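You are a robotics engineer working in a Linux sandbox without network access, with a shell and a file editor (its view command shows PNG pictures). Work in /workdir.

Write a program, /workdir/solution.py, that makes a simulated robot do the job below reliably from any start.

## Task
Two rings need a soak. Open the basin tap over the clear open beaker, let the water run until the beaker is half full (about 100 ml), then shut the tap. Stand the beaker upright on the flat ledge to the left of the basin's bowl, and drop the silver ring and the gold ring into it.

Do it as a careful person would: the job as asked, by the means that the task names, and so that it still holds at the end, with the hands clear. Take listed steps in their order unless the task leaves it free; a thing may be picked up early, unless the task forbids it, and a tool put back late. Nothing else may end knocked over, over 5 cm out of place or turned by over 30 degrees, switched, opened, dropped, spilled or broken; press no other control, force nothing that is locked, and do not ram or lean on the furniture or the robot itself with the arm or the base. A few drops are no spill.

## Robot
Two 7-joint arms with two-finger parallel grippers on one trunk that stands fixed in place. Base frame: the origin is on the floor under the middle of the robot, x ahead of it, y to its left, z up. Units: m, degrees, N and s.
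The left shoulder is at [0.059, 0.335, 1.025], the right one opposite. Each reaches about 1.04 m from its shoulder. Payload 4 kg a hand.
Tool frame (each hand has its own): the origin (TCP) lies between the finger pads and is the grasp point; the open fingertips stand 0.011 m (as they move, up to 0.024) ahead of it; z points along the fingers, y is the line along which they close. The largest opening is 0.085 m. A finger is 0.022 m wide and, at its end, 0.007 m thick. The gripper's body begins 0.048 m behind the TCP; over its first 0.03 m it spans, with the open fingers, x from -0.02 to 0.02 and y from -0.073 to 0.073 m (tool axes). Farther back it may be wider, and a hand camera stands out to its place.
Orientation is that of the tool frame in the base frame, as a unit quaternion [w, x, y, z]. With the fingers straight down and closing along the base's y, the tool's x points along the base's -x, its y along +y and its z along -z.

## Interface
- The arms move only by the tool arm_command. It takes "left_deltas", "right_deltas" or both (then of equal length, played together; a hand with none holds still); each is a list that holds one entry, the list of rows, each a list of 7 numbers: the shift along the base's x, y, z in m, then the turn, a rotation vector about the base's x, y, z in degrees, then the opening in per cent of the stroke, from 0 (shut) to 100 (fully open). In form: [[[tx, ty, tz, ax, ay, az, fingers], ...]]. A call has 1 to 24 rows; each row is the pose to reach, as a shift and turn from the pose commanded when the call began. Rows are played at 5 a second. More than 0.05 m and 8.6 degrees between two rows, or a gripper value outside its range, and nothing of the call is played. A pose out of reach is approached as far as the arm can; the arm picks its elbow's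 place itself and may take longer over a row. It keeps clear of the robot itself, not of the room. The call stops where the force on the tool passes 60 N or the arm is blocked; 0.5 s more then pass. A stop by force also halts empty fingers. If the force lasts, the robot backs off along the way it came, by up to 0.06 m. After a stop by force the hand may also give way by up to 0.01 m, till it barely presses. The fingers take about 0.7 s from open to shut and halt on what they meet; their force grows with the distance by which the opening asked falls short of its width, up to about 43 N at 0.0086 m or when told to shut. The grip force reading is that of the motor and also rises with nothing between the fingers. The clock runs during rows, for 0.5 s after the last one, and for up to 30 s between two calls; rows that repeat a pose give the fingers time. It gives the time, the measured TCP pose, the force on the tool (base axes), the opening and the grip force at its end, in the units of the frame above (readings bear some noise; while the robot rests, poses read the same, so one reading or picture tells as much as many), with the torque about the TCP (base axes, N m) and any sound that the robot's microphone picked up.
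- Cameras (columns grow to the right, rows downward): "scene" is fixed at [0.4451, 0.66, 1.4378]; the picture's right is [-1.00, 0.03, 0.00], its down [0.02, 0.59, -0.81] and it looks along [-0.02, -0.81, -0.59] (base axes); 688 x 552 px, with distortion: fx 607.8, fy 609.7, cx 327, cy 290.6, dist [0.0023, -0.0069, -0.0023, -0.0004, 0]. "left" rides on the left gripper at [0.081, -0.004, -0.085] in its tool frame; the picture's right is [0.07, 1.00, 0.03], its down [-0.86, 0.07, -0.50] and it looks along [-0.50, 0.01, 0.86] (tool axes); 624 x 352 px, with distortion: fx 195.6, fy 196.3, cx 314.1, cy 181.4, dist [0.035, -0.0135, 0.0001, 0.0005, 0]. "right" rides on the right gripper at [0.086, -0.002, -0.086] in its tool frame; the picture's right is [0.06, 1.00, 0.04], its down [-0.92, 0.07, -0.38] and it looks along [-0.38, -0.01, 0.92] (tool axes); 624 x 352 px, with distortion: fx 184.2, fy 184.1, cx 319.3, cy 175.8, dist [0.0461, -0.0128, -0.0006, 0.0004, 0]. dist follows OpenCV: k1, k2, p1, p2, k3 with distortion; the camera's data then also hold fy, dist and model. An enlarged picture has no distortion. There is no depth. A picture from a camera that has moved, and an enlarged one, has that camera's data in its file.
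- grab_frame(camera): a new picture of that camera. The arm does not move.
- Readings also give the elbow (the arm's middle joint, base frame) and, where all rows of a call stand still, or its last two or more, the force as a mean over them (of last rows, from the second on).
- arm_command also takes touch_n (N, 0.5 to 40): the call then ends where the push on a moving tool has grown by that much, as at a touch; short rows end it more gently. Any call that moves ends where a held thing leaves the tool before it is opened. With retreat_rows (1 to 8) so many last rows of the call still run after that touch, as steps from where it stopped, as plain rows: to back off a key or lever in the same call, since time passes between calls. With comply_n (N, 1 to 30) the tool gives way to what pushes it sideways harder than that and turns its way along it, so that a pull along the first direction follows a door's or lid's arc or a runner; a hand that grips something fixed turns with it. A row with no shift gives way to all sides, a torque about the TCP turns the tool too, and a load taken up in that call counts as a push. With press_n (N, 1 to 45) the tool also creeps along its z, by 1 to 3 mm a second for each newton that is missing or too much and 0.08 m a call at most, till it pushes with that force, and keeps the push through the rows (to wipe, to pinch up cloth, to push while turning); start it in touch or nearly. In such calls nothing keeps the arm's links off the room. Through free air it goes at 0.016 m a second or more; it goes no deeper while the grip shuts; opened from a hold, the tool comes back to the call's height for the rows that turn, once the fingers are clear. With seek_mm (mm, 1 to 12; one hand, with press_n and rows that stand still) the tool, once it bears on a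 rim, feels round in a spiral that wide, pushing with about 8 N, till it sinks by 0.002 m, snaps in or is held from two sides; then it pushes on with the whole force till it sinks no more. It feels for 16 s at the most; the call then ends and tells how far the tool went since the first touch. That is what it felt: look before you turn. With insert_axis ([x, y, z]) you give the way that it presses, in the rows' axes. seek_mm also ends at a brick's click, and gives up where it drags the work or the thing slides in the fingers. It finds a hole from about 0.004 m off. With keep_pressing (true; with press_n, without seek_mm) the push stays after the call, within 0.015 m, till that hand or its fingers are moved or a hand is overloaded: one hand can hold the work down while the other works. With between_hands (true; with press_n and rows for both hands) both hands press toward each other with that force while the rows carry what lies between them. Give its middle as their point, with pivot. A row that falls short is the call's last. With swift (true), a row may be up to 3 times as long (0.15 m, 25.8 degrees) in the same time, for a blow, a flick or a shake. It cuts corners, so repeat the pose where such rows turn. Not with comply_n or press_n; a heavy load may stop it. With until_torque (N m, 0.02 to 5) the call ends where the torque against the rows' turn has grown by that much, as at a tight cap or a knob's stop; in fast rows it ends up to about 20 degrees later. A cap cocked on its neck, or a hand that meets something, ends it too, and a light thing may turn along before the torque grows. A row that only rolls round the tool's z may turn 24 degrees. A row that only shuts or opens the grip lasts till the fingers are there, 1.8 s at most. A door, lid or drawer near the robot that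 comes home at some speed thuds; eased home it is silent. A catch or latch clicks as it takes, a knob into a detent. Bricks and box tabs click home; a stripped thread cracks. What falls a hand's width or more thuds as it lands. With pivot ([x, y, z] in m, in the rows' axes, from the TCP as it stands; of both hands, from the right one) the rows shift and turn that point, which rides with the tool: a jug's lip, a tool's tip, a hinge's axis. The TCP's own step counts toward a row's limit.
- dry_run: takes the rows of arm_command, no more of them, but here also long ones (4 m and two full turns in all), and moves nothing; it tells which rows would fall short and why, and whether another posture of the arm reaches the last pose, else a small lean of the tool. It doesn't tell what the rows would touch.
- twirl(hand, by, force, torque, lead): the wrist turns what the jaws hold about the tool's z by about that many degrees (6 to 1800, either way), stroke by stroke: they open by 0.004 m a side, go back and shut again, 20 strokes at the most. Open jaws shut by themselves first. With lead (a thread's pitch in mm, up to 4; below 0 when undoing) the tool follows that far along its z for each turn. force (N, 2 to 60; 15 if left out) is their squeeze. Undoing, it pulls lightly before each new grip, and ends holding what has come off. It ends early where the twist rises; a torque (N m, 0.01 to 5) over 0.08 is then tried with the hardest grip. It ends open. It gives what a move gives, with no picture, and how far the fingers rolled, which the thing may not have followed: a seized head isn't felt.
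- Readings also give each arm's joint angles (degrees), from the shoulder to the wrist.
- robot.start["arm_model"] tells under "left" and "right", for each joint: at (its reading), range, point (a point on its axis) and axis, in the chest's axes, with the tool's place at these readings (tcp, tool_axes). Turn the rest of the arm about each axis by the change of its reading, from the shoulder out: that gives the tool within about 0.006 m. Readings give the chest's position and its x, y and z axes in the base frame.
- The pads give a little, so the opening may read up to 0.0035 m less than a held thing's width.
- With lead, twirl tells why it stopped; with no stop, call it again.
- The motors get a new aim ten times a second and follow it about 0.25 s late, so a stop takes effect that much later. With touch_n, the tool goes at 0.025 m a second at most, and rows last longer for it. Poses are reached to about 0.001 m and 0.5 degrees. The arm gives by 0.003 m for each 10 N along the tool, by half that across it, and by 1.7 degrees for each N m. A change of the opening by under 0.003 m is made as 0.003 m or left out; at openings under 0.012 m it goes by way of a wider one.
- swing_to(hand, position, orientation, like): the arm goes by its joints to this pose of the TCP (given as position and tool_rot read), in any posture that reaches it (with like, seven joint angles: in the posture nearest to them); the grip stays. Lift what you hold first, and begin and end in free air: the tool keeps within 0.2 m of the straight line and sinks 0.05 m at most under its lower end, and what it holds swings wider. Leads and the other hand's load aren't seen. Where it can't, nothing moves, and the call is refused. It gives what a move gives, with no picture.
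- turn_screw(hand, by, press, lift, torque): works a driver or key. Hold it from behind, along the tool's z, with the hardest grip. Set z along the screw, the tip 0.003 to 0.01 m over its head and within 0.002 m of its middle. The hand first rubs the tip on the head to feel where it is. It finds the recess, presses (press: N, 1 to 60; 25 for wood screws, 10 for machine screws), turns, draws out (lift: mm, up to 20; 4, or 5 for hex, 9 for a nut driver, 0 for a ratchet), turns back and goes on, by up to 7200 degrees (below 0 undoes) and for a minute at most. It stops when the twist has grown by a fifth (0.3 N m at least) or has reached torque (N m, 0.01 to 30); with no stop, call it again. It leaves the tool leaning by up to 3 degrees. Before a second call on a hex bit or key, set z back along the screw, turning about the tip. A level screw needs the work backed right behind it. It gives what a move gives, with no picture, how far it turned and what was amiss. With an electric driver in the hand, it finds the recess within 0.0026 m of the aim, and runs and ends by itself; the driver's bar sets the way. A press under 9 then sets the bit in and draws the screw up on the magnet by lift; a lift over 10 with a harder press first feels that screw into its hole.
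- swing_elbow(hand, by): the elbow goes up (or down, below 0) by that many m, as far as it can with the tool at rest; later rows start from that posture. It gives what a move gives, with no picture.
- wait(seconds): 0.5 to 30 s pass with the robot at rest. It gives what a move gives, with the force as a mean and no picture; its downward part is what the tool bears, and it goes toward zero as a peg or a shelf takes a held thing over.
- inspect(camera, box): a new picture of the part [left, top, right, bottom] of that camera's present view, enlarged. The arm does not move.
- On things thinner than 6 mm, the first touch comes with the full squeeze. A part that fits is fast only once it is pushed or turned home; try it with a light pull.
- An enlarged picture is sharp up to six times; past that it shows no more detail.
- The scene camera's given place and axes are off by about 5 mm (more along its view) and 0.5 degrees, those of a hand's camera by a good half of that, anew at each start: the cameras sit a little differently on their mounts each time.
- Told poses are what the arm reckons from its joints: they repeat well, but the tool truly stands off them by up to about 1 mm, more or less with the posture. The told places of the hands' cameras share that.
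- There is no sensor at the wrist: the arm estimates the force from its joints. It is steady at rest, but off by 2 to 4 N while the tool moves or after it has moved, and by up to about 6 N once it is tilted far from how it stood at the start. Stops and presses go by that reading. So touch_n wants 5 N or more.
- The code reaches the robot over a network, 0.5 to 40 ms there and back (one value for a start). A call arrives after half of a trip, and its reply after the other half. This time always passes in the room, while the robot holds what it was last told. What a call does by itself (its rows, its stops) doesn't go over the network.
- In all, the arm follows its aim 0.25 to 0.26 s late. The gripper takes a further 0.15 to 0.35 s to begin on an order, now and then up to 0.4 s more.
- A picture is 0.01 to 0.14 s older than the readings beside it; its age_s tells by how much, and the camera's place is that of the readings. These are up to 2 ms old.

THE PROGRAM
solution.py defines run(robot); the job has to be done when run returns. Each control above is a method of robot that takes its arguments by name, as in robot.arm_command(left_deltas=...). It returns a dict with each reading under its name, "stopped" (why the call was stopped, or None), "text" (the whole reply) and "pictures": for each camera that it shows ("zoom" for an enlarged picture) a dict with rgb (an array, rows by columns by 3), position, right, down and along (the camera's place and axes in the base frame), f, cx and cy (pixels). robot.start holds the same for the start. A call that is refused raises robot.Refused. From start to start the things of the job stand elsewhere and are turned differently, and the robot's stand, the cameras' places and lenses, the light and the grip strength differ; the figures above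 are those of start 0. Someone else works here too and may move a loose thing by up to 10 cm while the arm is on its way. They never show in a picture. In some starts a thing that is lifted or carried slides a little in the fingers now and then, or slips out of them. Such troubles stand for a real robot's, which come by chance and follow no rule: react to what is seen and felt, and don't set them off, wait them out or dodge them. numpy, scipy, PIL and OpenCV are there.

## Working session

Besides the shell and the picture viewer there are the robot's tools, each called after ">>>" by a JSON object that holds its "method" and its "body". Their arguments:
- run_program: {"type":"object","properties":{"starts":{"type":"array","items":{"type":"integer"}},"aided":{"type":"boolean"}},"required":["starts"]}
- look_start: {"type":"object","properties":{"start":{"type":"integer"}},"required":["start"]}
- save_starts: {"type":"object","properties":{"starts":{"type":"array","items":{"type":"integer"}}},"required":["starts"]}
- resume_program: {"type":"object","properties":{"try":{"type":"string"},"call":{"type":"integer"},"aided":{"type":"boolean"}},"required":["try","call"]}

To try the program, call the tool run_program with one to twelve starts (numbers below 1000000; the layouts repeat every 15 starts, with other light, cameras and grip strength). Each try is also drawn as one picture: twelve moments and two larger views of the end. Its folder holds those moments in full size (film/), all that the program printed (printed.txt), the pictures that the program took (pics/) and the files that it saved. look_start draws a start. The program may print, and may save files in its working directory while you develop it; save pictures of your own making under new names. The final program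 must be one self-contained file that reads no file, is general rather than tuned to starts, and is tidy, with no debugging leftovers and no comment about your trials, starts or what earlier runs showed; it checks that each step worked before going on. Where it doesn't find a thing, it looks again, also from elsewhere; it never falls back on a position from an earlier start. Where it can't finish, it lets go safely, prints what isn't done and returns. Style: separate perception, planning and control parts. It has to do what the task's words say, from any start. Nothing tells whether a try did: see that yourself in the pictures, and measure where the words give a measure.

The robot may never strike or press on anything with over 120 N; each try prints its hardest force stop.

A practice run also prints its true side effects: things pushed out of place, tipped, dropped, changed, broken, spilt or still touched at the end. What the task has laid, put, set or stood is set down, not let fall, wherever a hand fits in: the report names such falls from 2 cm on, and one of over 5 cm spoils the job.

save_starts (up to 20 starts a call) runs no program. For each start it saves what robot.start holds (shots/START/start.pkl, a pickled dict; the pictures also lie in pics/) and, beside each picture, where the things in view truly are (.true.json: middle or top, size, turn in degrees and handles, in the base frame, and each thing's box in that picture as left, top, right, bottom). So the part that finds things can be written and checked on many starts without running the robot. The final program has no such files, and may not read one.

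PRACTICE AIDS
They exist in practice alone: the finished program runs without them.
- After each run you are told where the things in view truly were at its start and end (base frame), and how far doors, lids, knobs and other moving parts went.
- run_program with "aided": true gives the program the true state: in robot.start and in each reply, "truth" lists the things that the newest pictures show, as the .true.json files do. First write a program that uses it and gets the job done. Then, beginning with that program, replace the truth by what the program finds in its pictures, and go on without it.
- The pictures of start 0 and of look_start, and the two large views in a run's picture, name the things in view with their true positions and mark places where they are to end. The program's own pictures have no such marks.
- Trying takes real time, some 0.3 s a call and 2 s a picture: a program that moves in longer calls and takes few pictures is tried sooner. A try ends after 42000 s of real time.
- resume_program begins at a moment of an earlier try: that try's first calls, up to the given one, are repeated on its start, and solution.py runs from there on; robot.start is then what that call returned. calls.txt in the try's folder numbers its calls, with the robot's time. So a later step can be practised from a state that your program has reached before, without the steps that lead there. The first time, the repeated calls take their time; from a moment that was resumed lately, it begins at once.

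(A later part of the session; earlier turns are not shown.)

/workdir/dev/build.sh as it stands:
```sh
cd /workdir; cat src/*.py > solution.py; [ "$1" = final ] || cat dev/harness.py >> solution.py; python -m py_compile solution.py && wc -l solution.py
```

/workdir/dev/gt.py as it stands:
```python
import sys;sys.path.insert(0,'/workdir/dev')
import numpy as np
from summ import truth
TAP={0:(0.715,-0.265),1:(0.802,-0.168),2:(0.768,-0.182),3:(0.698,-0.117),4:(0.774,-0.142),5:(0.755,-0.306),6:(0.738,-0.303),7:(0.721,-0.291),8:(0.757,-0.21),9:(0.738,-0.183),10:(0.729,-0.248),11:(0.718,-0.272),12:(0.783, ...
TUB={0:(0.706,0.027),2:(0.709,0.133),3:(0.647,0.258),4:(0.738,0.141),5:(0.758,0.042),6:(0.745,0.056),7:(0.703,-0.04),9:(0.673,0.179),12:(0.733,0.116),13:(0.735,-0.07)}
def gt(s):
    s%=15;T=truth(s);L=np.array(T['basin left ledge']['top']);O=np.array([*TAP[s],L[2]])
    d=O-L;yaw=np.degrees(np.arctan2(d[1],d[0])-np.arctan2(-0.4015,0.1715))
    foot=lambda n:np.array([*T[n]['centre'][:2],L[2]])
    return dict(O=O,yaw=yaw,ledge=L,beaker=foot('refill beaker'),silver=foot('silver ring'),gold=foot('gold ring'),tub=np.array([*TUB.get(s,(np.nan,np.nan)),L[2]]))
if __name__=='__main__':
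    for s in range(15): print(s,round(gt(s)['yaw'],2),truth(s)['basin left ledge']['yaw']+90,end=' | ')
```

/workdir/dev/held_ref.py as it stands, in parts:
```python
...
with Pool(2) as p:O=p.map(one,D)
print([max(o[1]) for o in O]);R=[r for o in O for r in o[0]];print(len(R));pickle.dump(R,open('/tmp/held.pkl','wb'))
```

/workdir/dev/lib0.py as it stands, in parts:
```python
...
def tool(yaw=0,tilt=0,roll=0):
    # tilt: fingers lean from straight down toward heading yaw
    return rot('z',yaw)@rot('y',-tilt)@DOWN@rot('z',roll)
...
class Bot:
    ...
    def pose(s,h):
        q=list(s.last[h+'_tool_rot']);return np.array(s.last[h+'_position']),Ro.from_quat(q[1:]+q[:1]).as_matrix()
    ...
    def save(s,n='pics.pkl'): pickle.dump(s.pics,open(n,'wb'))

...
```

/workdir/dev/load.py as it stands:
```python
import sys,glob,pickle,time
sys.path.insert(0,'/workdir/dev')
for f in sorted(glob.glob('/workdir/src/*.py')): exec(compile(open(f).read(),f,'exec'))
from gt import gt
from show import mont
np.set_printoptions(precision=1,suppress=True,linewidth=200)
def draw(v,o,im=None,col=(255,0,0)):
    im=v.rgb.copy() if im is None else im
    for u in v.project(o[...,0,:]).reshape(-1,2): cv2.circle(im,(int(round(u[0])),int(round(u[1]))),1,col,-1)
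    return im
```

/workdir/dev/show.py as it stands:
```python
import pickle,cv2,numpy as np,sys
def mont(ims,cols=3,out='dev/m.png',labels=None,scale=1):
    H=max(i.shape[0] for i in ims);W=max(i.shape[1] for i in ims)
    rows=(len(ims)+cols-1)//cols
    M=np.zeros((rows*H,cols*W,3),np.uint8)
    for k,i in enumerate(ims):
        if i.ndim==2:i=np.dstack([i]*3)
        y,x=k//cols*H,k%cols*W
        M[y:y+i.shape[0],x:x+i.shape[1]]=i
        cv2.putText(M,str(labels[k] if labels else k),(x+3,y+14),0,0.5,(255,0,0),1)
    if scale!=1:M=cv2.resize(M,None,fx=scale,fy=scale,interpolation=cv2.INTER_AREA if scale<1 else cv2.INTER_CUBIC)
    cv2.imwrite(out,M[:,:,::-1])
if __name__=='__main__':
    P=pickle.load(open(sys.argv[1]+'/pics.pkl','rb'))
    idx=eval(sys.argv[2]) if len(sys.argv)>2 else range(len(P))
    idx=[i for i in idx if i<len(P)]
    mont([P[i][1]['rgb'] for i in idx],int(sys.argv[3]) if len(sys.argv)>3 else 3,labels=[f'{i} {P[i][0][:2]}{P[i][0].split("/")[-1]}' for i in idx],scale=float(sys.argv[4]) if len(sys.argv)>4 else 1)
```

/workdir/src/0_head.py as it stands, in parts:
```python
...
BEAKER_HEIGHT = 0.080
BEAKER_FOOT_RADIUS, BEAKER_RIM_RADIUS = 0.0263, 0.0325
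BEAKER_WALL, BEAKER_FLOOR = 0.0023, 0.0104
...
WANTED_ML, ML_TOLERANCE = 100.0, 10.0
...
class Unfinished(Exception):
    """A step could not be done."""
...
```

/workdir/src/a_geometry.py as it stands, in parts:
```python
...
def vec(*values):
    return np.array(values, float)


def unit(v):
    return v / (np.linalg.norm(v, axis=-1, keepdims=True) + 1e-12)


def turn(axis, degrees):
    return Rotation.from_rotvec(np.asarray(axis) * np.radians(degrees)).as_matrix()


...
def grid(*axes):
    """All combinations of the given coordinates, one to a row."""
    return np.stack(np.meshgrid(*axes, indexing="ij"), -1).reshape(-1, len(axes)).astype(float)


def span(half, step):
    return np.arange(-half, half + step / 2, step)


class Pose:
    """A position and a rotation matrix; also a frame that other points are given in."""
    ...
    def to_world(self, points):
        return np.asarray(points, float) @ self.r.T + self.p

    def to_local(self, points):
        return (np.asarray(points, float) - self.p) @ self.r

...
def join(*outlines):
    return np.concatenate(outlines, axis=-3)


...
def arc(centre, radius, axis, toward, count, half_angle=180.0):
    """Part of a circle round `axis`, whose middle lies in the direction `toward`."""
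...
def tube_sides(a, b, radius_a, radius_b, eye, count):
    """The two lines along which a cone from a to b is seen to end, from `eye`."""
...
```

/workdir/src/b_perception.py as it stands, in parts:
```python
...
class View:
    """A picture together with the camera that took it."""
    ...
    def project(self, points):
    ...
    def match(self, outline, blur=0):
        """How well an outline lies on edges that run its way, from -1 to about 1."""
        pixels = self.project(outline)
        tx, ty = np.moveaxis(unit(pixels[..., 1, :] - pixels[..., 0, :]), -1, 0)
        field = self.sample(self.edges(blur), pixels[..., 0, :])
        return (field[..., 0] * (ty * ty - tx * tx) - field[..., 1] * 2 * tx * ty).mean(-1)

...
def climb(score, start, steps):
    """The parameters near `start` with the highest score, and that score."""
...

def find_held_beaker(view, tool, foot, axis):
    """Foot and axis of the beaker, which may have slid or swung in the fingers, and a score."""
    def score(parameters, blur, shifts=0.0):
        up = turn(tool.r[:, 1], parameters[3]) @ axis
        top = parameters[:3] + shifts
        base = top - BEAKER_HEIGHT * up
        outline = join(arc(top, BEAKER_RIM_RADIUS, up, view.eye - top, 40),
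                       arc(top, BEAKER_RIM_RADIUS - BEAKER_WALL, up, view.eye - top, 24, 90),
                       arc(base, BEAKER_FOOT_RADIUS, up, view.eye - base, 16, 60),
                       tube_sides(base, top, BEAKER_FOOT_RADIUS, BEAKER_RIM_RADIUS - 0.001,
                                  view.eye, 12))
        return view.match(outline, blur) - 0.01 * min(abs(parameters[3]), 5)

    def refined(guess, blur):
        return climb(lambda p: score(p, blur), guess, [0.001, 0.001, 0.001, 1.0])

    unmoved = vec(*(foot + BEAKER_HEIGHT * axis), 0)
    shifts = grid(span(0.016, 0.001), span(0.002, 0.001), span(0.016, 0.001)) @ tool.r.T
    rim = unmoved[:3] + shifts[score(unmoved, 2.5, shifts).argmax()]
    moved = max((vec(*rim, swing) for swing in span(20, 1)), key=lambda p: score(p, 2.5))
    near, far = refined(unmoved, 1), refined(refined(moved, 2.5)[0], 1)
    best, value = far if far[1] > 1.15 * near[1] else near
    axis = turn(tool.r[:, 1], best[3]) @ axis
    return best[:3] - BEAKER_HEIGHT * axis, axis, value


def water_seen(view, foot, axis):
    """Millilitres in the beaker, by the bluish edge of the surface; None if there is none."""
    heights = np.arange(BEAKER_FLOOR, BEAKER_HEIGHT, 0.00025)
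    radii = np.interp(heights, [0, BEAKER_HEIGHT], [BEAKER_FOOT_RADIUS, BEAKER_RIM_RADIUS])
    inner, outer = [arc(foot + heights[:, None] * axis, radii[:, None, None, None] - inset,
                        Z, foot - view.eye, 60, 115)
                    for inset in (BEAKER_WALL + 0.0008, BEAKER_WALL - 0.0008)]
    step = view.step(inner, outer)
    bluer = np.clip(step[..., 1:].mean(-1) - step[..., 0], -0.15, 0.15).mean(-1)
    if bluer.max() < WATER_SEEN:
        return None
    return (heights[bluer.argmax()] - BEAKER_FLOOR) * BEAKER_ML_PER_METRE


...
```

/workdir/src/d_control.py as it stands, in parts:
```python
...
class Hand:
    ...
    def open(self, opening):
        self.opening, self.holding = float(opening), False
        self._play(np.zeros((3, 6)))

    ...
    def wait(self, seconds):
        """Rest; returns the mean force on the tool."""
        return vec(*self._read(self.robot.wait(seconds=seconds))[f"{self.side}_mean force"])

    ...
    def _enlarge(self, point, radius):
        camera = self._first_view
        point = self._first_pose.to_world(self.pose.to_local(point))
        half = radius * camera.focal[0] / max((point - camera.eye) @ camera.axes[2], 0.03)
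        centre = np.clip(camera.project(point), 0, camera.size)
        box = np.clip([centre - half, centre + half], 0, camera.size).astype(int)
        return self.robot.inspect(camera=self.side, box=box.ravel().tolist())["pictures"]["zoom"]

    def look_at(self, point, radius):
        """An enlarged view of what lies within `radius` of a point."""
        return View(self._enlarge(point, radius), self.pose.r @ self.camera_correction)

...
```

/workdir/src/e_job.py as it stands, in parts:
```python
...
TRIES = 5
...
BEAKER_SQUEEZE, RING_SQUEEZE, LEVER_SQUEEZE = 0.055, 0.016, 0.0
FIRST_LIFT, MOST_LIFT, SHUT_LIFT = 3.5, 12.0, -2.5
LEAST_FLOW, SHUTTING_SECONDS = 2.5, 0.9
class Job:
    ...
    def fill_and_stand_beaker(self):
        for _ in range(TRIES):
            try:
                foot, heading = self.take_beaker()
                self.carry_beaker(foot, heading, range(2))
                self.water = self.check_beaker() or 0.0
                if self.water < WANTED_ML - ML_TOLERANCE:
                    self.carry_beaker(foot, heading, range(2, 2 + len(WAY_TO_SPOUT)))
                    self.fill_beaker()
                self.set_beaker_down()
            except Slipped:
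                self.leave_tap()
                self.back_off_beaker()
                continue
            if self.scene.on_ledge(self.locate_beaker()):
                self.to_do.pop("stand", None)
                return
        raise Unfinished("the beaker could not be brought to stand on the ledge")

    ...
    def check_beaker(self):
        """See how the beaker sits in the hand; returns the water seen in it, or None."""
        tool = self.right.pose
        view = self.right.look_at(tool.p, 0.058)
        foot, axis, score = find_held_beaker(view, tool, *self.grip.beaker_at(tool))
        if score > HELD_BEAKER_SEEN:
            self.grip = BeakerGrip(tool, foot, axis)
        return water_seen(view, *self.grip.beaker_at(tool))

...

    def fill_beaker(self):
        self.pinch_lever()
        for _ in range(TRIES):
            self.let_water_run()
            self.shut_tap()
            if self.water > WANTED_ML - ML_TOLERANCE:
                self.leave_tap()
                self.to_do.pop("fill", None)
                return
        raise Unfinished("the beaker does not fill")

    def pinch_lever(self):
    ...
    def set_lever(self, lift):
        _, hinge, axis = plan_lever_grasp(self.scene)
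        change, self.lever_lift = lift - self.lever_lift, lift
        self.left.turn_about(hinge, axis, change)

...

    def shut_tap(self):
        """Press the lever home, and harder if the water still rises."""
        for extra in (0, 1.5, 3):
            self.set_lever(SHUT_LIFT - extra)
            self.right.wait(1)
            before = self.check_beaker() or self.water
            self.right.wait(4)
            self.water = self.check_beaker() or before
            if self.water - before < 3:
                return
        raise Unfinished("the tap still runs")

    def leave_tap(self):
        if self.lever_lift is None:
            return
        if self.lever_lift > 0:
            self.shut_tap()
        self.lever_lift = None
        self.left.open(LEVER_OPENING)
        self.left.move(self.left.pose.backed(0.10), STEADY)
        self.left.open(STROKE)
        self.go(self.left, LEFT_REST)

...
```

View /workdir/dev/m.png

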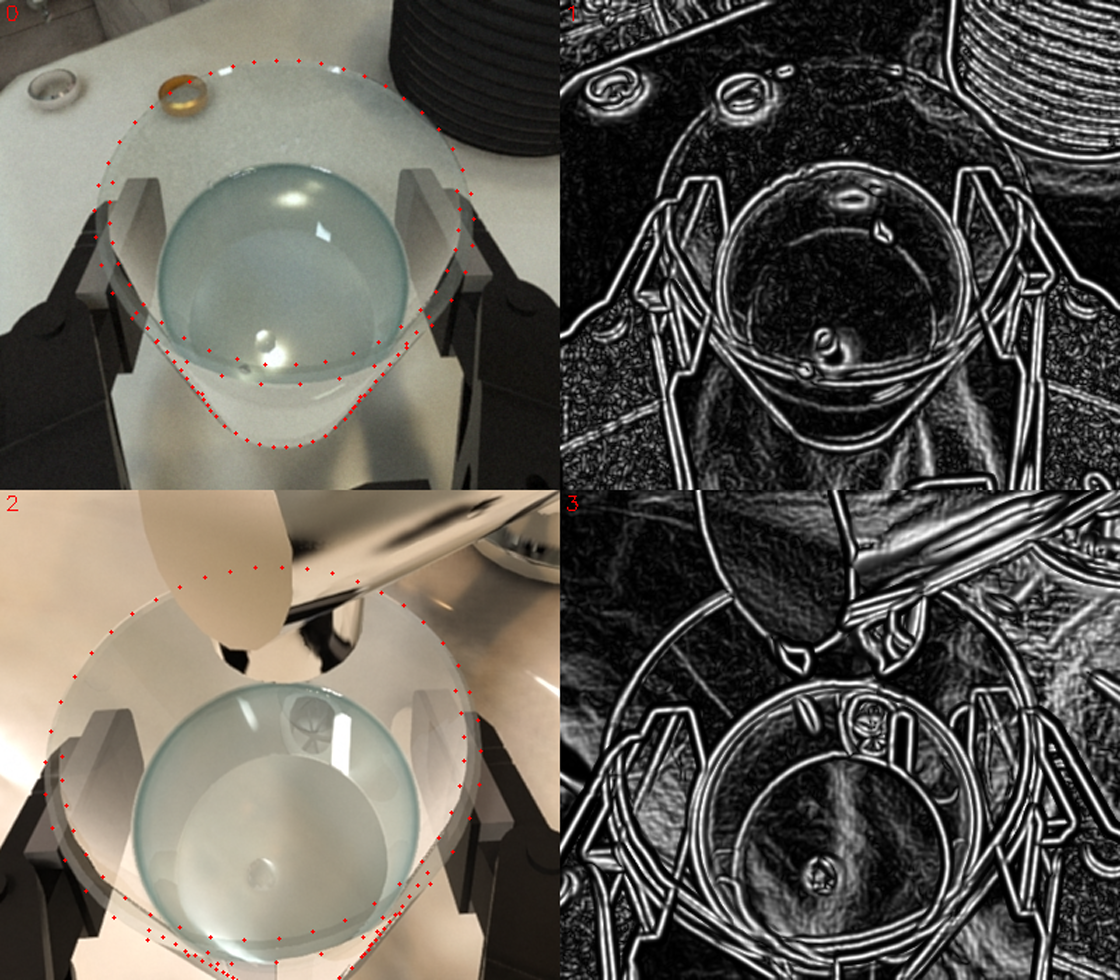

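```bash
cd /workdir && cat > /tmp/a.py <<'E'
exec(open('/workdir/dev/load.py').read())
P=pickle.load(open('/workdir/runs/011_start23/pics.pkl','rb'))
for i,(n,p) in enumerate(P):
    if 'check_beaker' in n and (i<17 or i>35):
        t=[t for t in p['truth'] if t['name']=='refill beaker'][0];tool=Pose(*p['tool']);g=P[i+1][1]['grip']
        print(i,t['tilt'],t['foot_top_z'],tool.to_local(t['centre'])*1000,'est',(g[0]+.04*g[1])*1000,'%.1f'%np.degrees(np.arctan2(g[1][0],-g[1][2])),'tool tilt %.1f'%np.degrees(np.arccos(-tool.r[2,2])),p['width'])
for d in sorted(glob.glob('/workdir/runs/011_start*')):
    P=pickle.load(open(d+'/pics.pkl','rb'));p=[p for n,p in P if 'check_beaker' in n][3];tool=Pose(*p['tool']);v=View(p,p['corr'])
    f,a=tool.to_world(p['grip'][0]),tool.r@p['grip'][1]
    px=v.project(join(arc(f,.0263,a,X,20),arc(f+.08*a,.0325,a,X,20))[:,0]);print(d[-2:],tool.to_local(v.eye)*1000,px.min(0),px.max(0),v.size,p['f'])
E
python /tmp/a.py
```

```text
11 1 [0.852, 0.933] [-10.7   0.2   5.5] est [-9.7  0.2  5.7] 69.6 tool tilt 70.0 0.0628
12 1 [0.851, 0.932] [-11.4   0.4   5.2] est [-9.5  0.3  5.3] 69.7 tool tilt 69.6 0.0628
13 1 [0.851, 0.932] [-10.5   0.4   4.8] est [-9.4  0.2  5. ] 69.7 tool tilt 69.6 0.0628
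14 1 [0.85, 0.932] [-11.    0.6   5.4] est [-9.5  0.2  5.7] 69.6 tool tilt 69.5 0.0628
15 1 [0.783, 0.864] [-11.5  -0.2   5. ] est [-9.7  0.2  5.5] 69.6 tool tilt 69.5 0.0628
16 1 [0.783, 0.865] [-10.9   0.    5.4] est [-9.5  0.3  5.7] 69.7 tool tilt 70.1 0.0628
36 1 [0.783, 0.864] [-10.6   0.    5.4] est [-9.6  0.3  5.6] 69.5 tool tilt 69.9 0.0628
37 1 [0.783, 0.864] [-10.5   0.    5.4] est [-9.6  0.3  5.6] 69.5 tool tilt 69.9 0.0628
38 1 [0.783, 0.864] [-10.5   0.1   5.6] est [-10.1   1.1   9.7] 65.5 tool tilt 69.9 0.0628
39 1 [0.783, 0.864] [-10.5   0.1   5.6] est [-10.2   1.1   9.8] 65.5 tool tilt 69.9 0.0628
41 5 [0.782, 0.869] [-10.5  -0.2   4.8] est [-9.7  0.4  7.6] 66.2 tool tilt 65.5 0.0628
42 4 [0.849, 0.935] [-11.   -0.4   5.3] est [-10.    0.4   8.3] 65.6 tool tilt 66.3 0.0625
43 5 [0.849, 0.936] [-11.    0.2   5.7] est [-10.5   1.    9.8] 64.0 tool tilt 65.6 0.0625
44 6 [0.848, 0.938] [-10.6   0.5   5.6] est [-10.6   1.    9.8] 63.9 tool tilt 63.8 0.0625
20 [ 80.7  -4.2 -84.2] [173.2  57.8] [452.5 349.2] [624. 350.] 376.7
21 [ 80.4   0.5 -84. ] [172.8  34.1] [449.7 325.1] [624. 350.] 352.0
22 [ 76.5  -2.  -81.6] [173.3  45.9] [459.2 348.2] [624. 350.] 365.6
23 [ 79.2   5.8 -73.9] [142.7  55.7] [456.4 362.3] [624. 350.] 376.4
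24 [ 76.1  -2.3 -78.6] [180.3  42.3] [450.6 318.4] [624. 350.] 334.1
25 [ 79.8   5.2 -84.3] [186.3  45.5] [440.3 308.4] [624. 350.] 336.6
26 [ 75.1   3.4 -81. ] [187.8  37.8] [445.8 311.2] [624. 350.] 325.5
27 [ 82.3  -3.2 -80.3] [192.3  44. ] [457.  321.1] [624. 350.] 346.4
```

```bash
cd /workdir && cat > dev/held2.py <<'E'
exec(open('/workdir/dev/load.py').read())
from multiprocessing import Pool
R=pickle.load(open('/tmp/held.pkl','rb'))[::2]
def cands(view, tool, foot, axis):
    def score(parameters, blur, shifts=0.0):
        up = turn(tool.r[:, 1], parameters[3]) @ axis
        top = parameters[:3] + shifts
        base = top - BEAKER_HEIGHT * up
        outline = join(arc(top, BEAKER_RIM_RADIUS, up, view.eye - top, 40),
                       arc(top, BEAKER_RIM_RADIUS - BEAKER_WALL, up, view.eye - top, 24, 90),
                       arc(base, BEAKER_FOOT_RADIUS, up, view.eye - base, 16, 60),
                       tube_sides(base, top, BEAKER_FOOT_RADIUS, BEAKER_RIM_RADIUS - 0.001,
                                  view.eye, 12))
        return view.match(outline, blur)
    def refined(guess, blur):
        return climb(lambda p: score(p, blur), guess, [0.001, 0.001, 0.001, 1.0])
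    unmoved = vec(*(foot + BEAKER_HEIGHT * axis), 0)
    shifts = grid(span(0.016, 0.001), [0], span(0.016, 0.001)) @ tool.r.T
    sc=score(unmoved,2.5,shifts);C=[refined(unmoved,1)]
    for k in range(3):
        s=shifts[sc.argmax()];sc[np.linalg.norm(shifts-s,axis=1)<.004]=-1;rim=unmoved[:3]+s
        moved = max((vec(*rim, swing) for swing in span(20, 1)), key=lambda p: score(p, 2.5))
        C.append(refined(moved, 1))
    o=[]
    for b,v in C:
        a=turn(tool.r[:,1],b[3])@axis;o.append((v,np.linalg.norm(b[:3]-unmoved[:3])*1000,abs(b[3]),*(b[:3]-BEAKER_HEIGHT*a)))
    return np.array(o)
def one(k):
    n,p,f,a=R[k];tool=Pose(*p['tool']);v=View(p,p['corr']);rng=np.random.default_rng(k);O=[]
    for kind in range(4):
        r=[.001,.004,rng.uniform(.003,.010),rng.uniform(0,.005)][kind];th=rng.uniform(0,6.28) if kind!=1 else rng.choice([-.35,2.8]);Q=turn(tool.r[:,1],rng.uniform(-10,10) if kind==3 else 0)
        c=cands(v,tool,tool.p+Q@(f-tool.p)+tool.r@vec(r*np.cos(th),0,r*np.sin(th)),Q@a)
        O.append(np.column_stack([c[:,:3],np.linalg.norm(c[:,3:]-f,axis=1)*1000]))
    return O
with Pool(2) as p:O=np.array(p.map(one,range(len(R))))
np.save('/tmp/O.npy',O)
for lam,mu in ((0,0),(.002,.002),(.004,.002),(.004,.004),(.006,.002),(.008,.004),(.012,.004)):
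    m=O[...,0]-lam*O[...,1]-mu*O[...,2];e=np.take_along_axis(O[...,3],m.argmax(-1)[...,None],-1)[...,0]
    print(lam,mu,(e>3).sum(0),e.max(0),len(e))
print('oracle',(O[...,3].min(-1)>3).sum(0))
E
time python dev/held2.py
```

```text
0 0 [ 1  2  2 29] [ 8.7  7.3  5.5 27.3] 170
0.002 0.002 [ 1  2  2 24] [ 8.7  7.3  5.5 23.9] 170
0.004 0.002 [ 0  2  2 22] [ 2.4  7.3  5.5 23.9] 170
0.004 0.004 [ 0  2  2 21] [ 2.4  7.3  5.5 19.8] 170
0.006 0.002 [ 0  2  2 20] [ 2.4  7.3  5.5 18.4] 170
0.008 0.004 [ 0  2  3 19] [ 0.5  7.3  9.5 18.4] 170
0.012 0.004 [ 0  2  5 18] [ 0.5  7.3  9.6 18.3] 170
oracle [ 0  1  2 10]
real	1m13.616s
user	2m19.693s
sys	0m1.223s
```

```bash
cd /workdir && python - <<'E'
s=open('src/b_perception.py').read()
a=s.index("def find_held_beaker")
b=s.index("def water_seen")
s=s[:a]+'''def find_held_beaker(view, tool, foot, axis):
    """Foot and axis of the beaker, which may have slid or swung in the fingers, and a score."""
    def placed(change):
        """`change` is the rim's shift along the tool's axes, in mm, and a swing about the rim."""
        swing = np.radians(change[..., 3:])
        up = unit(np.cos(swing) * axis + np.sin(swing) * np.cross(tool.r[:, 1], axis))
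        return foot + 0.001 * change[..., :3] @ tool.r.T + BEAKER_HEIGHT * (axis - up), up

    def score(change, blur=1):
        base, up = placed(change)
        top = base + BEAKER_HEIGHT * up
        outline = join(arc(top, BEAKER_RIM_RADIUS, up, view.eye - top, 40),
                       arc(top, BEAKER_RIM_RADIUS - BEAKER_WALL, up, view.eye - top, 24, 90),
                       arc(base, BEAKER_FOOT_RADIUS, up, view.eye - base, 16, 60),
                       tube_sides(base, top, BEAKER_FOOT_RADIUS, BEAKER_RIM_RADIUS - 0.001,
                                  view.eye, 12))
        return view.match(outline, blur)

    changes = grid(span(15, 1), [0], span(15, 1), span(12, 3))
    scores, guesses = score(changes, 2.5), [np.zeros(4)]
    for _ in range(3):
        guesses.append(changes[scores.argmax()])
        scores[np.linalg.norm(changes - guesses[-1], axis=1) < 5] = -1
    # Of fits that are about equally good, the one that moved least is the likeliest.
    change, value = max((climb(score, guess, np.ones(4)) for guess in guesses),
                        key=lambda fit: fit[1] - 0.006 * np.linalg.norm(fit[0]))
    return *placed(change), value


'''+s[b:]
open('src/b_perception.py','w').write(s)
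E
cat > dev/held2.py <<'E'
exec(open('/workdir/dev/load.py').read())
from multiprocessing import Pool
R=pickle.load(open('/tmp/held.pkl','rb'))[::2]
def one(k):
    n,p,f,a=R[k];tool=Pose(*p['tool']);v=View(p,p['corr']);rng=np.random.default_rng(k);O=[]
    for kind in range(4):
        r=[.001,.004,rng.uniform(.003,.010),rng.uniform(0,.005)][kind];th=rng.uniform(0,6.28) if kind!=1 else rng.choice([-.35,2.8]);Q=turn(tool.r[:,1],rng.uniform(-10,10) if kind==3 else 0)
        t=time.process_time();c=find_held_beaker(v,tool,tool.p+Q@(f-tool.p)+tool.r@vec(r*np.cos(th),0,r*np.sin(th)),Q@a)
        O.append(np.linalg.norm(c[0]-f)*1000)
    return O+[time.process_time()-t]
with Pool(2) as p:e=np.array(p.map(one,range(len(R))))
print((e>3).sum(0),e.max(0),len(e),e[:,4].mean(),[(R[k][0],e[k]) for k in np.where(e[:,:3].max(1)>3)[0]])
E
time python dev/held2.py
```

```text
[0 3 1 6 0] [ 2.3  8.1  4.2 20.5  0.5] 170 0.36529147498235315 [('start23:30', array([0.1, 8.1, 0.1, 0.1, 0.3])), ('start23:38', array([0. , 6.8, 0. , 5.6, 0.4])), ('start23:41', array([0. , 4.3, 4.2, 0.9, 0.4]))]
real	2m11.074s
user	3m56.980s
sys	0m13.848s
```

```bash
cd /workdir && python - <<'E'
s=open('src/e_job.py').read()
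a=s.index("    def shut_tap(self):");b=s.index("    def leave_tap(self):")
s=s[:a]+'''    def shut_tap(self):
        """Press the lever down until it goes no farther and the water no longer rises."""
        self.set_lever(SHUT_LIFT)
        for _ in range(TRIES):
            height = self.left.pose.p[2]
            before = self.check_beaker() or self.water
            self.set_lever(self.lever_lift - 1.5)
            self.right.wait(3)
            self.water = self.check_beaker() or before
            if height - self.left.pose.p[2] < 0.0013 and self.water - before < 3:
                return
        raise Unfinished("the tap does not shut")

'''+s[b:]
s=s.replace("3.5, 12.0, -2.5","3.5, 12.0, -5.0")
s=s.replace("view = self.right.look_at(tool.p, 0.058)","view = self.right.look_at(tool.p, 0.062)")
s=s.replace('''                self.water = self.check_beaker() or 0.0
                if self.water < WANTED_ML - ML_TOLERANCE:
''','''                if "fill" in self.to_do or (self.check_beaker() or 0) < WANTED_ML - ML_TOLERANCE:
''')
s=s.replace('''    def fill_beaker(self):
        self.pinch_lever()
''','''    def fill_beaker(self):
        self.water = self.check_beaker() or 0.0
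        self.pinch_lever()
''')
open('src/e_job.py','w').write(s)
s=open('src/d_control.py').read()
s=s.replace("self._first_pose.to_world(self.pose.to_local(point))","self._first_pose.to_world(self.pose.to_local(point) - self.camera_correction)")
open('src/d_control.py','w').write(s)
E
sh dev/build.sh
```

```text
1287 solution.py
```

>>> {"method": "run_program", "body": {"starts": [21,23,28,29,30,31,32,33], "aided": true}}

```text
start 21: the program ran to its end; ended at 214 s after 158 calls; force stops 0; side effects: none; picture: runs/012_start21/film.png
truly, at the start (base frame, m): refill beaker middle [0.613, 0.032, 0.867], turned -58.0 degrees; basin left ledge top [0.597, 0.11, 0.827], turned -94.0 degrees; silver ring middle [0.53, 0.168, 0.831], turned 10.0 degrees; gold ring middle [0.609, 0.195, 0.831], turned -86.0 degrees; hanging caddy middle [0.8, 0.35, 1.211], turned -94.0 degrees; black tub lid middle [0.745, 0.056, 0.943], turned -85.0 degrees
truly, at the end (base frame, m): refill beaker middle [0.592, 0.071, 0.867], turned -57.0 degrees; basin left ledge top [0.597, 0.11, 0.827], turned -94.0 degrees; gold ring middle [0.593, 0.079, 0.841], turned -87.0 degrees; basin tap middle [0.708, -0.287, 0.932], turned to -0.0 degrees (shut 0.0, open 28.0); tooth mug middle [0.736, -0.139, 0.88], turned -81.0 degrees; basin tap heat control middle [0.738, -0.303, 0.913], turned to -23.6 degrees (shut -45.0, open 45.0); basin plug middle [0.716, -0.357, 0.838], turned -54.0 degrees; black tub lid middle [0.745, 0.056, 0.943], turned -85.0 degrees; ribbed black tub middle [0.745, 0.056, 0.882], turned -85.0 degrees; soap dispenser middle [0.735, -0.47, 0.898], turned -149.0 degrees
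truly, parts that move: basin tap turns from 0 (shut) to 28 (open) degrees: -0 at the start, -0 to 2.9 on the way, -0 at the end; basin tap heat control turns from -45 (shut) to 45 (open) degrees: -24 at the start, -24 to -22.8 on the way, -23.6 at the end; soap dispenser pump slides from 0 (shut) to 13 (open) mm: -0 at the start, -0 to -0 on the way, -0 at the end
water 101.5 pics 61

start 23: the program ran to its end; ended at 234 s after 172 calls; force stops 0; side effects: none; picture: runs/012_start23/film.png
truly, at the start (base frame, m): refill beaker middle [0.562, 0.086, 0.874], turned -171.0 degrees; basin left ledge top [0.585, 0.191, 0.834], turned -90.0 degrees; silver ring middle [0.531, 0.272, 0.838], turned -71.0 degrees; gold ring middle [0.576, 0.298, 0.838], turned 11.0 degrees; basin tap middle [0.726, -0.197, 0.939], turned to -0.0 degrees (shut 0.0, open 28.0); tooth mug middle [0.721, -0.053, 0.886], turned -120.0 degrees; black tub lid middle [0.722, 0.107, 0.95], turned -36.0 degrees; basin tap heat control middle [0.757, -0.211, 0.92], turned to -24.0 degrees (shut -45.0, open 45.0); ribbed black tub middle [0.722, 0.107, 0.888], turned -36.0 degrees; hanging caddy middle [0.769, 0.446, 1.217], turned -90.0 degrees; basin plug middle [0.745, -0.284, 0.845], turned -41.0 degrees; soap dispenser pump middle [0.747, -0.402, 0.996], slid to -0.0 (shut 0.0, open 0.013)
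truly, at the end (base frame, m): refill beaker middle [0.582, 0.167, 0.874], turned -170.0 degrees; basin left ledge top [0.585, 0.191, 0.834], turned -90.0 degrees; gold ring middle [0.583, 0.163, 0.847], turned 14.0 degrees; tooth mug middle [0.721, -0.053, 0.886], turned -120.0 degrees; basin tap middle [0.726, -0.197, 0.939], turned to -0.0 degrees (shut 0.0, open 28.0); basin tap heat control middle [0.757, -0.211, 0.92], turned to -24.5 degrees (shut -45.0, open 45.0); black tub lid middle [0.722, 0.107, 0.95], turned -36.0 degrees; ribbed black tub middle [0.722, 0.107, 0.888], turned -36.0 degrees; basin plug middle [0.745, -0.284, 0.845], turned -41.0 degrees; hanging caddy middle [0.769, 0.446, 1.217], turned -90.0 degrees; soap dispenser middle [0.752, -0.412, 0.904], turned -155.0 degrees
truly, parts that move: basin tap turns from 0 (shut) to 28 (open) degrees: -0 at the start, -0 to 3.9 on the way, -0 at the end; basin tap heat control turns from -45 (shut) to 45 (open) degrees: -24 at the start, -24.6 to -24 on the way, -24.5 at the end; soap dispenser pump slides from 0 (shut) to 13 (open) mm: -0 at the start, -0 to -0 on the way, -0 at the end
water 113.5 pics 67

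start 28: the program ran to its end; ended at 220 s after 167 calls; force stops 0; side effects: none; picture: runs/012_start28/film.png
truly, at the start (base frame, m): refill beaker middle [0.604, -0.001, 0.875], turned -64.0 degrees; basin left ledge top [0.616, 0.092, 0.835], turned -96.0 degrees; silver ring middle [0.574, 0.083, 0.839], turned 43.0 degrees; gold ring middle [0.63, 0.189, 0.839], turned -117.0 degrees
truly, at the end (base frame, m): refill beaker middle [0.643, 0.089, 0.875], turned -46.0 degrees; basin left ledge top [0.616, 0.092, 0.835], turned -96.0 degrees; gold ring middle [0.643, 0.092, 0.849], turned -131.0 degrees; basin tap middle [0.714, -0.308, 0.94], turned to 0.0 degrees (shut 0.0, open 28.0); tooth mug middle [0.738, -0.223, 0.888], turned -96.0 degrees; black tub lid middle [0.735, -0.07, 0.951], turned -119.0 degrees; ribbed black tub middle [0.735, -0.07, 0.89], turned -119.0 degrees; basin tap heat control middle [0.743, -0.326, 0.921], turned to -25.1 degrees (shut -45.0, open 45.0); basin plug middle [0.726, -0.389, 0.846], turned -49.0 degrees; hanging caddy middle [0.827, 0.325, 1.219], turned -96.0 degrees; soap dispenser middle [0.717, -0.53, 0.906], turned 179.0 degrees
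truly, parts that move: basin tap turns from 0 (shut) to 28 (open) degrees: -0 at the start, -0 to 2.9 on the way, 0 at the end; basin tap heat control turns from -45 (shut) to 45 (open) degrees: -24 at the start, -25.3 to -24 on the way, -25.1 at the end; soap dispenser pump slides from 0 (shut) to 13 (open) mm: -0 at the start, -0 to -0 on the way, -0 at the end
water 104.8 pics 66

start 29: the program ran to its end; ended at 223 s after 158 calls; force stops 0; side effects: none; picture: runs/012_start29/film.png
truly, at the start (base frame, m): refill beaker middle [0.559, 0.196, 0.861], turned -146.0 degrees; basin left ledge top [0.544, 0.222, 0.821], turned -84.0 degrees; silver ring middle [0.51, 0.278, 0.825], turned -159.0 degrees; gold ring middle [0.565, 0.282, 0.825], turned 66.0 degrees; hanging caddy middle [0.702, 0.494, 1.204], turned -84.0 degrees; black tub lid middle [0.687, 0.217, 0.937], turned -98.0 degrees; basin tap middle [0.723, -0.15, 0.926], turned to -0.0 degrees (shut 0.0, open 28.0); ribbed black tub middle [0.687, 0.217, 0.875], turned -98.0 degrees; basin tap heat control middle [0.756, -0.161, 0.907], turned to -24.0 degrees (shut -45.0, open 45.0); soap dispenser pump middle [0.771, -0.296, 0.983], slid to -0.0 (shut 0.0, open 0.013); tooth mug middle [0.728, 0.042, 0.873], turned -28.0 degrees; basin plug middle [0.752, -0.219, 0.832], turned -72.0 degrees; soap dispenser middle [0.772, -0.307, 0.891], turned -176.0 degrees
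truly, at the end (base frame, m): refill beaker middle [0.565, 0.164, 0.861], turned -149.0 degrees; basin left ledge top [0.544, 0.222, 0.821], turned -84.0 degrees; gold ring middle [0.564, 0.17, 0.837], turned 67.0 degrees; basin tap middle [0.723, -0.15, 0.926], turned to -0.0 degrees (shut 0.0, open 28.0); tooth mug middle [0.728, 0.042, 0.873], turned -28.0 degrees; basin tap heat control middle [0.756, -0.161, 0.907], turned to -23.4 degrees (shut -45.0, open 45.0); basin plug middle [0.752, -0.219, 0.832], turned -72.0 degrees; black tub lid middle [0.687, 0.217, 0.937], turned -98.0 degrees; ribbed black tub middle [0.687, 0.217, 0.875], turned -98.0 degrees; soap dispenser middle [0.772, -0.307, 0.891], turned -176.0 degrees; hanging caddy middle [0.702, 0.494, 1.204], turned -84.0 degrees
truly, parts that move: basin tap turns from 0 (shut) to 28 (open) degrees: -0 at the start, -0 to 3.3 on the way, -0 at the end; basin tap heat control turns from -45 (shut) to 45 (open) degrees: -24 at the start, -24 to -23.4 on the way, -23.4 at the end; soap dispenser pump slides from 0 (shut) to 13 (open) mm: -0 at the start, -0 to -0 on the way, -0 at the end
water 105.5 pics 61

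start 30: the program ran to its end; ended at 215 s after 154 calls; force stops 0; side effects: none; picture: runs/012_start30/film.png
truly, at the start (base frame, m): refill beaker middle [0.551, 0.053, 0.867], turned 6.0 degrees; basin left ledge top [0.569, 0.147, 0.827], turned -94.0 degrees; silver ring middle [0.521, 0.214, 0.831], turned -87.0 degrees; gold ring middle [0.565, 0.174, 0.831], turned -87.0 degrees; black tub lid middle [0.706, 0.027, 0.943], turned -94.0 degrees; hanging caddy middle [0.77, 0.389, 1.21], turned -94.0 degrees; basin tap middle [0.685, -0.249, 0.932], turned to -0.0 degrees (shut 0.0, open 28.0); ribbed black tub middle [0.706, 0.027, 0.881], turned -94.0 degrees
truly, at the end (base frame, m): refill beaker middle [0.57, 0.089, 0.867], turned 5.0 degrees; basin left ledge top [0.569, 0.147, 0.827], turned -94.0 degrees; gold ring middle [0.562, 0.088, 0.842], turned -95.0 degrees; basin tap middle [0.685, -0.249, 0.932], turned to -0.0 degrees (shut 0.0, open 28.0); tooth mug middle [0.73, -0.159, 0.88], turned -111.0 degrees; black tub lid middle [0.706, 0.027, 0.943], turned -94.0 degrees; basin tap heat control middle [0.715, -0.265, 0.913], turned to -24.9 degrees (shut -45.0, open 45.0); ribbed black tub middle [0.706, 0.027, 0.881], turned -94.0 degrees; basin plug middle [0.698, -0.322, 0.838], turned -51.0 degrees; hanging caddy middle [0.77, 0.389, 1.21], turned -94.0 degrees; soap dispenser pump middle [0.649, -0.463, 0.989], slid to -0.0 (shut 0.0, open 0.013); soap dispenser middle [0.648, -0.475, 0.898], turned 175.0 degrees
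truly, parts that move: basin tap turns from 0 (shut) to 28 (open) degrees: -0 at the start, -0 to 2.9 on the way, -0 at the end; basin tap heat control turns from -45 (shut) to 45 (open) degrees: -24 at the start, -24.9 to -24 on the way, -24.9 at the end; soap dispenser pump slides from 0 (shut) to 13 (open) mm: -0 at the start, -0 to -0 on the way, -0 at the end
water 96.1 pics 60

start 31: the program ran to its end; ended at 233 s after 171 calls; force stops 0; side effects: none; picture: runs/012_start31/film.png
truly, at the start (base frame, m): refill beaker middle [0.592, 0.13, 0.879], turned 11.0 degrees; basin left ledge top [0.592, 0.215, 0.839], turned -85.0 degrees; silver ring middle [0.555, 0.263, 0.843], turned -53.0 degrees; gold ring middle [0.638, 0.291, 0.843], turned -79.0 degrees
truly, at the end (base frame, m): refill beaker middle [0.613, 0.157, 0.879], turned 20.0 degrees; basin left ledge top [0.592, 0.215, 0.839], turned -85.0 degrees; gold ring middle [0.611, 0.158, 0.855], turned -67.0 degrees; tooth mug middle [0.765, -0.043, 0.892], turned -118.0 degrees; basin tap middle [0.769, -0.158, 0.944], turned to -0.0 degrees (shut 0.0, open 28.0); basin tap heat control middle [0.802, -0.168, 0.925], turned to -22.9 degrees (shut -45.0, open 45.0); black tub lid middle [0.754, 0.108, 0.955], turned -69.0 degrees; ribbed black tub middle [0.754, 0.108, 0.893], turned -69.0 degrees; basin plug middle [0.805, -0.236, 0.85], turned -143.0 degrees; hanging caddy middle [0.751, 0.486, 1.222], turned -85.0 degrees; soap dispenser pump middle [0.826, -0.312, 1.001], slid to -0.0 (shut 0.0, open 0.013); soap dispenser middle [0.822, -0.322, 0.91], turned 156.0 degrees
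truly, parts that move: basin tap turns from 0 (shut) to 28 (open) degrees: -0 at the start, -0 to 2.9 on the way, -0 at the end; basin tap heat control turns from -45 (shut) to 45 (open) degrees: -24 at the start, -24 to -22.8 on the way, -22.9 at the end; soap dispenser pump slides from 0 (shut) to 13 (open) mm: -0 at the start, -0 to -0 on the way, -0 at the end
water 99.5 pics 68

start 32: the program ran to its end; ended at 228 s after 148 calls; force stops 0; side effects: none; picture: runs/012_start32/film.png
truly, at the start (base frame, m): refill beaker middle [0.591, 0.173, 0.876], turned 178.0 degrees; basin left ledge top [0.549, 0.196, 0.836], turned -83.0 degrees; silver ring middle [0.494, 0.201, 0.84], turned 78.0 degrees; gold ring middle [0.594, 0.285, 0.84], turned -93.0 degrees; black tub lid middle [0.709, 0.133, 0.952], turned -92.0 degrees
truly, at the end (base frame, m): refill beaker middle [0.573, 0.138, 0.876], turned -128.0 degrees; basin left ledge top [0.549, 0.196, 0.836], turned -83.0 degrees; gold ring middle [0.573, 0.127, 0.844], turned 111.0 degrees; basin tap middle [0.735, -0.171, 0.941], turned to -0.0 degrees (shut 0.0, open 28.0); tooth mug middle [0.739, -0.063, 0.888], turned -63.0 degrees; basin tap heat control middle [0.768, -0.182, 0.922], turned to -24.4 degrees (shut -45.0, open 45.0); black tub lid middle [0.709, 0.133, 0.952], turned -92.0 degrees; ribbed black tub middle [0.709, 0.133, 0.89], turned -92.0 degrees; basin plug middle [0.767, -0.239, 0.847], turned -56.0 degrees; soap dispenser pump middle [0.796, -0.32, 0.998], slid to -0.0 (shut 0.0, open 0.013); hanging caddy middle [0.701, 0.471, 1.219], turned -83.0 degrees; soap dispenser middle [0.798, -0.331, 0.906], turned -165.0 degrees
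truly, parts that move: basin tap turns from 0 (shut) to 28 (open) degrees: -0 at the start, -0 to 4.3 on the way, -0 at the end; basin tap heat control turns from -45 (shut) to 45 (open) degrees: -24 at the start, -24.4 to -23.9 on the way, -24.4 at the end; soap dispenser pump slides from 0 (shut) to 13 (open) mm: -0 at the start, -0 to -0 on the way, -0 at the end
water 102.8 pics 56

start 33: the program ran to its end; ended at 219 s after 156 calls; force stops 0; side effects: none; picture: runs/012_start33/film.png
truly, at the start (base frame, m): refill beaker middle [0.547, 0.175, 0.864], turned -72.0 degrees; basin left ledge top [0.489, 0.267, 0.824], turned -85.0 degrees; silver ring middle [0.456, 0.341, 0.828], turned 2.0 degrees; gold ring middle [0.536, 0.281, 0.828], turned -139.0 degrees; black tub lid middle [0.647, 0.258, 0.94], turned -57.0 degrees; basin tap middle [0.665, -0.106, 0.929], turned to -0.0 degrees (shut 0.0, open 28.0); tooth mug middle [0.649, 0.019, 0.876], turned -93.0 degrees; ribbed black tub middle [0.647, 0.258, 0.878], turned -57.0 degrees; hanging caddy middle [0.65, 0.538, 1.207], turned -85.0 degrees; basin tap heat control middle [0.698, -0.117, 0.91], turned to -24.0 degrees (shut -45.0, open 45.0); soap dispenser pump middle [0.664, -0.304, 0.986], slid to -0.0 (shut 0.0, open 0.013)
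truly, at the end (base frame, m): refill beaker middle [0.466, 0.206, 0.864], turned -62.0 degrees; basin left ledge top [0.489, 0.267, 0.824], turned -85.0 degrees; gold ring middle [0.468, 0.216, 0.839], turned -157.0 degrees; tooth mug middle [0.649, 0.019, 0.876], turned -93.0 degrees; basin tap middle [0.665, -0.106, 0.929], turned to -0.0 degrees (shut 0.0, open 28.0); basin tap heat control middle [0.698, -0.117, 0.91], turned to -24.3 degrees (shut -45.0, open 45.0); basin plug middle [0.682, -0.197, 0.835], turned -85.0 degrees; black tub lid middle [0.647, 0.258, 0.94], turned -57.0 degrees; ribbed black tub middle [0.647, 0.258, 0.878], turned -57.0 degrees; soap dispenser pump middle [0.664, -0.304, 0.986], slid to -0.0 (shut 0.0, open 0.013); hanging caddy middle [0.65, 0.538, 1.207], turned -85.0 degrees; soap dispenser middle [0.673, -0.311, 0.894], turned -130.0 degrees
truly, parts that move: basin tap turns from 0 (shut) to 28 (open) degrees: -0 at the start, -0 to 3.1 on the way, -0 at the end; basin tap heat control turns from -45 (shut) to 45 (open) degrees: -24 at the start, -24.4 to -24 on the way, -24.3 at the end; soap dispenser pump slides from 0 (shut) to 13 (open) mm: -0 at the start, -0 to -0 on the way, -0 at the end
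water 99.5 pics 60
```

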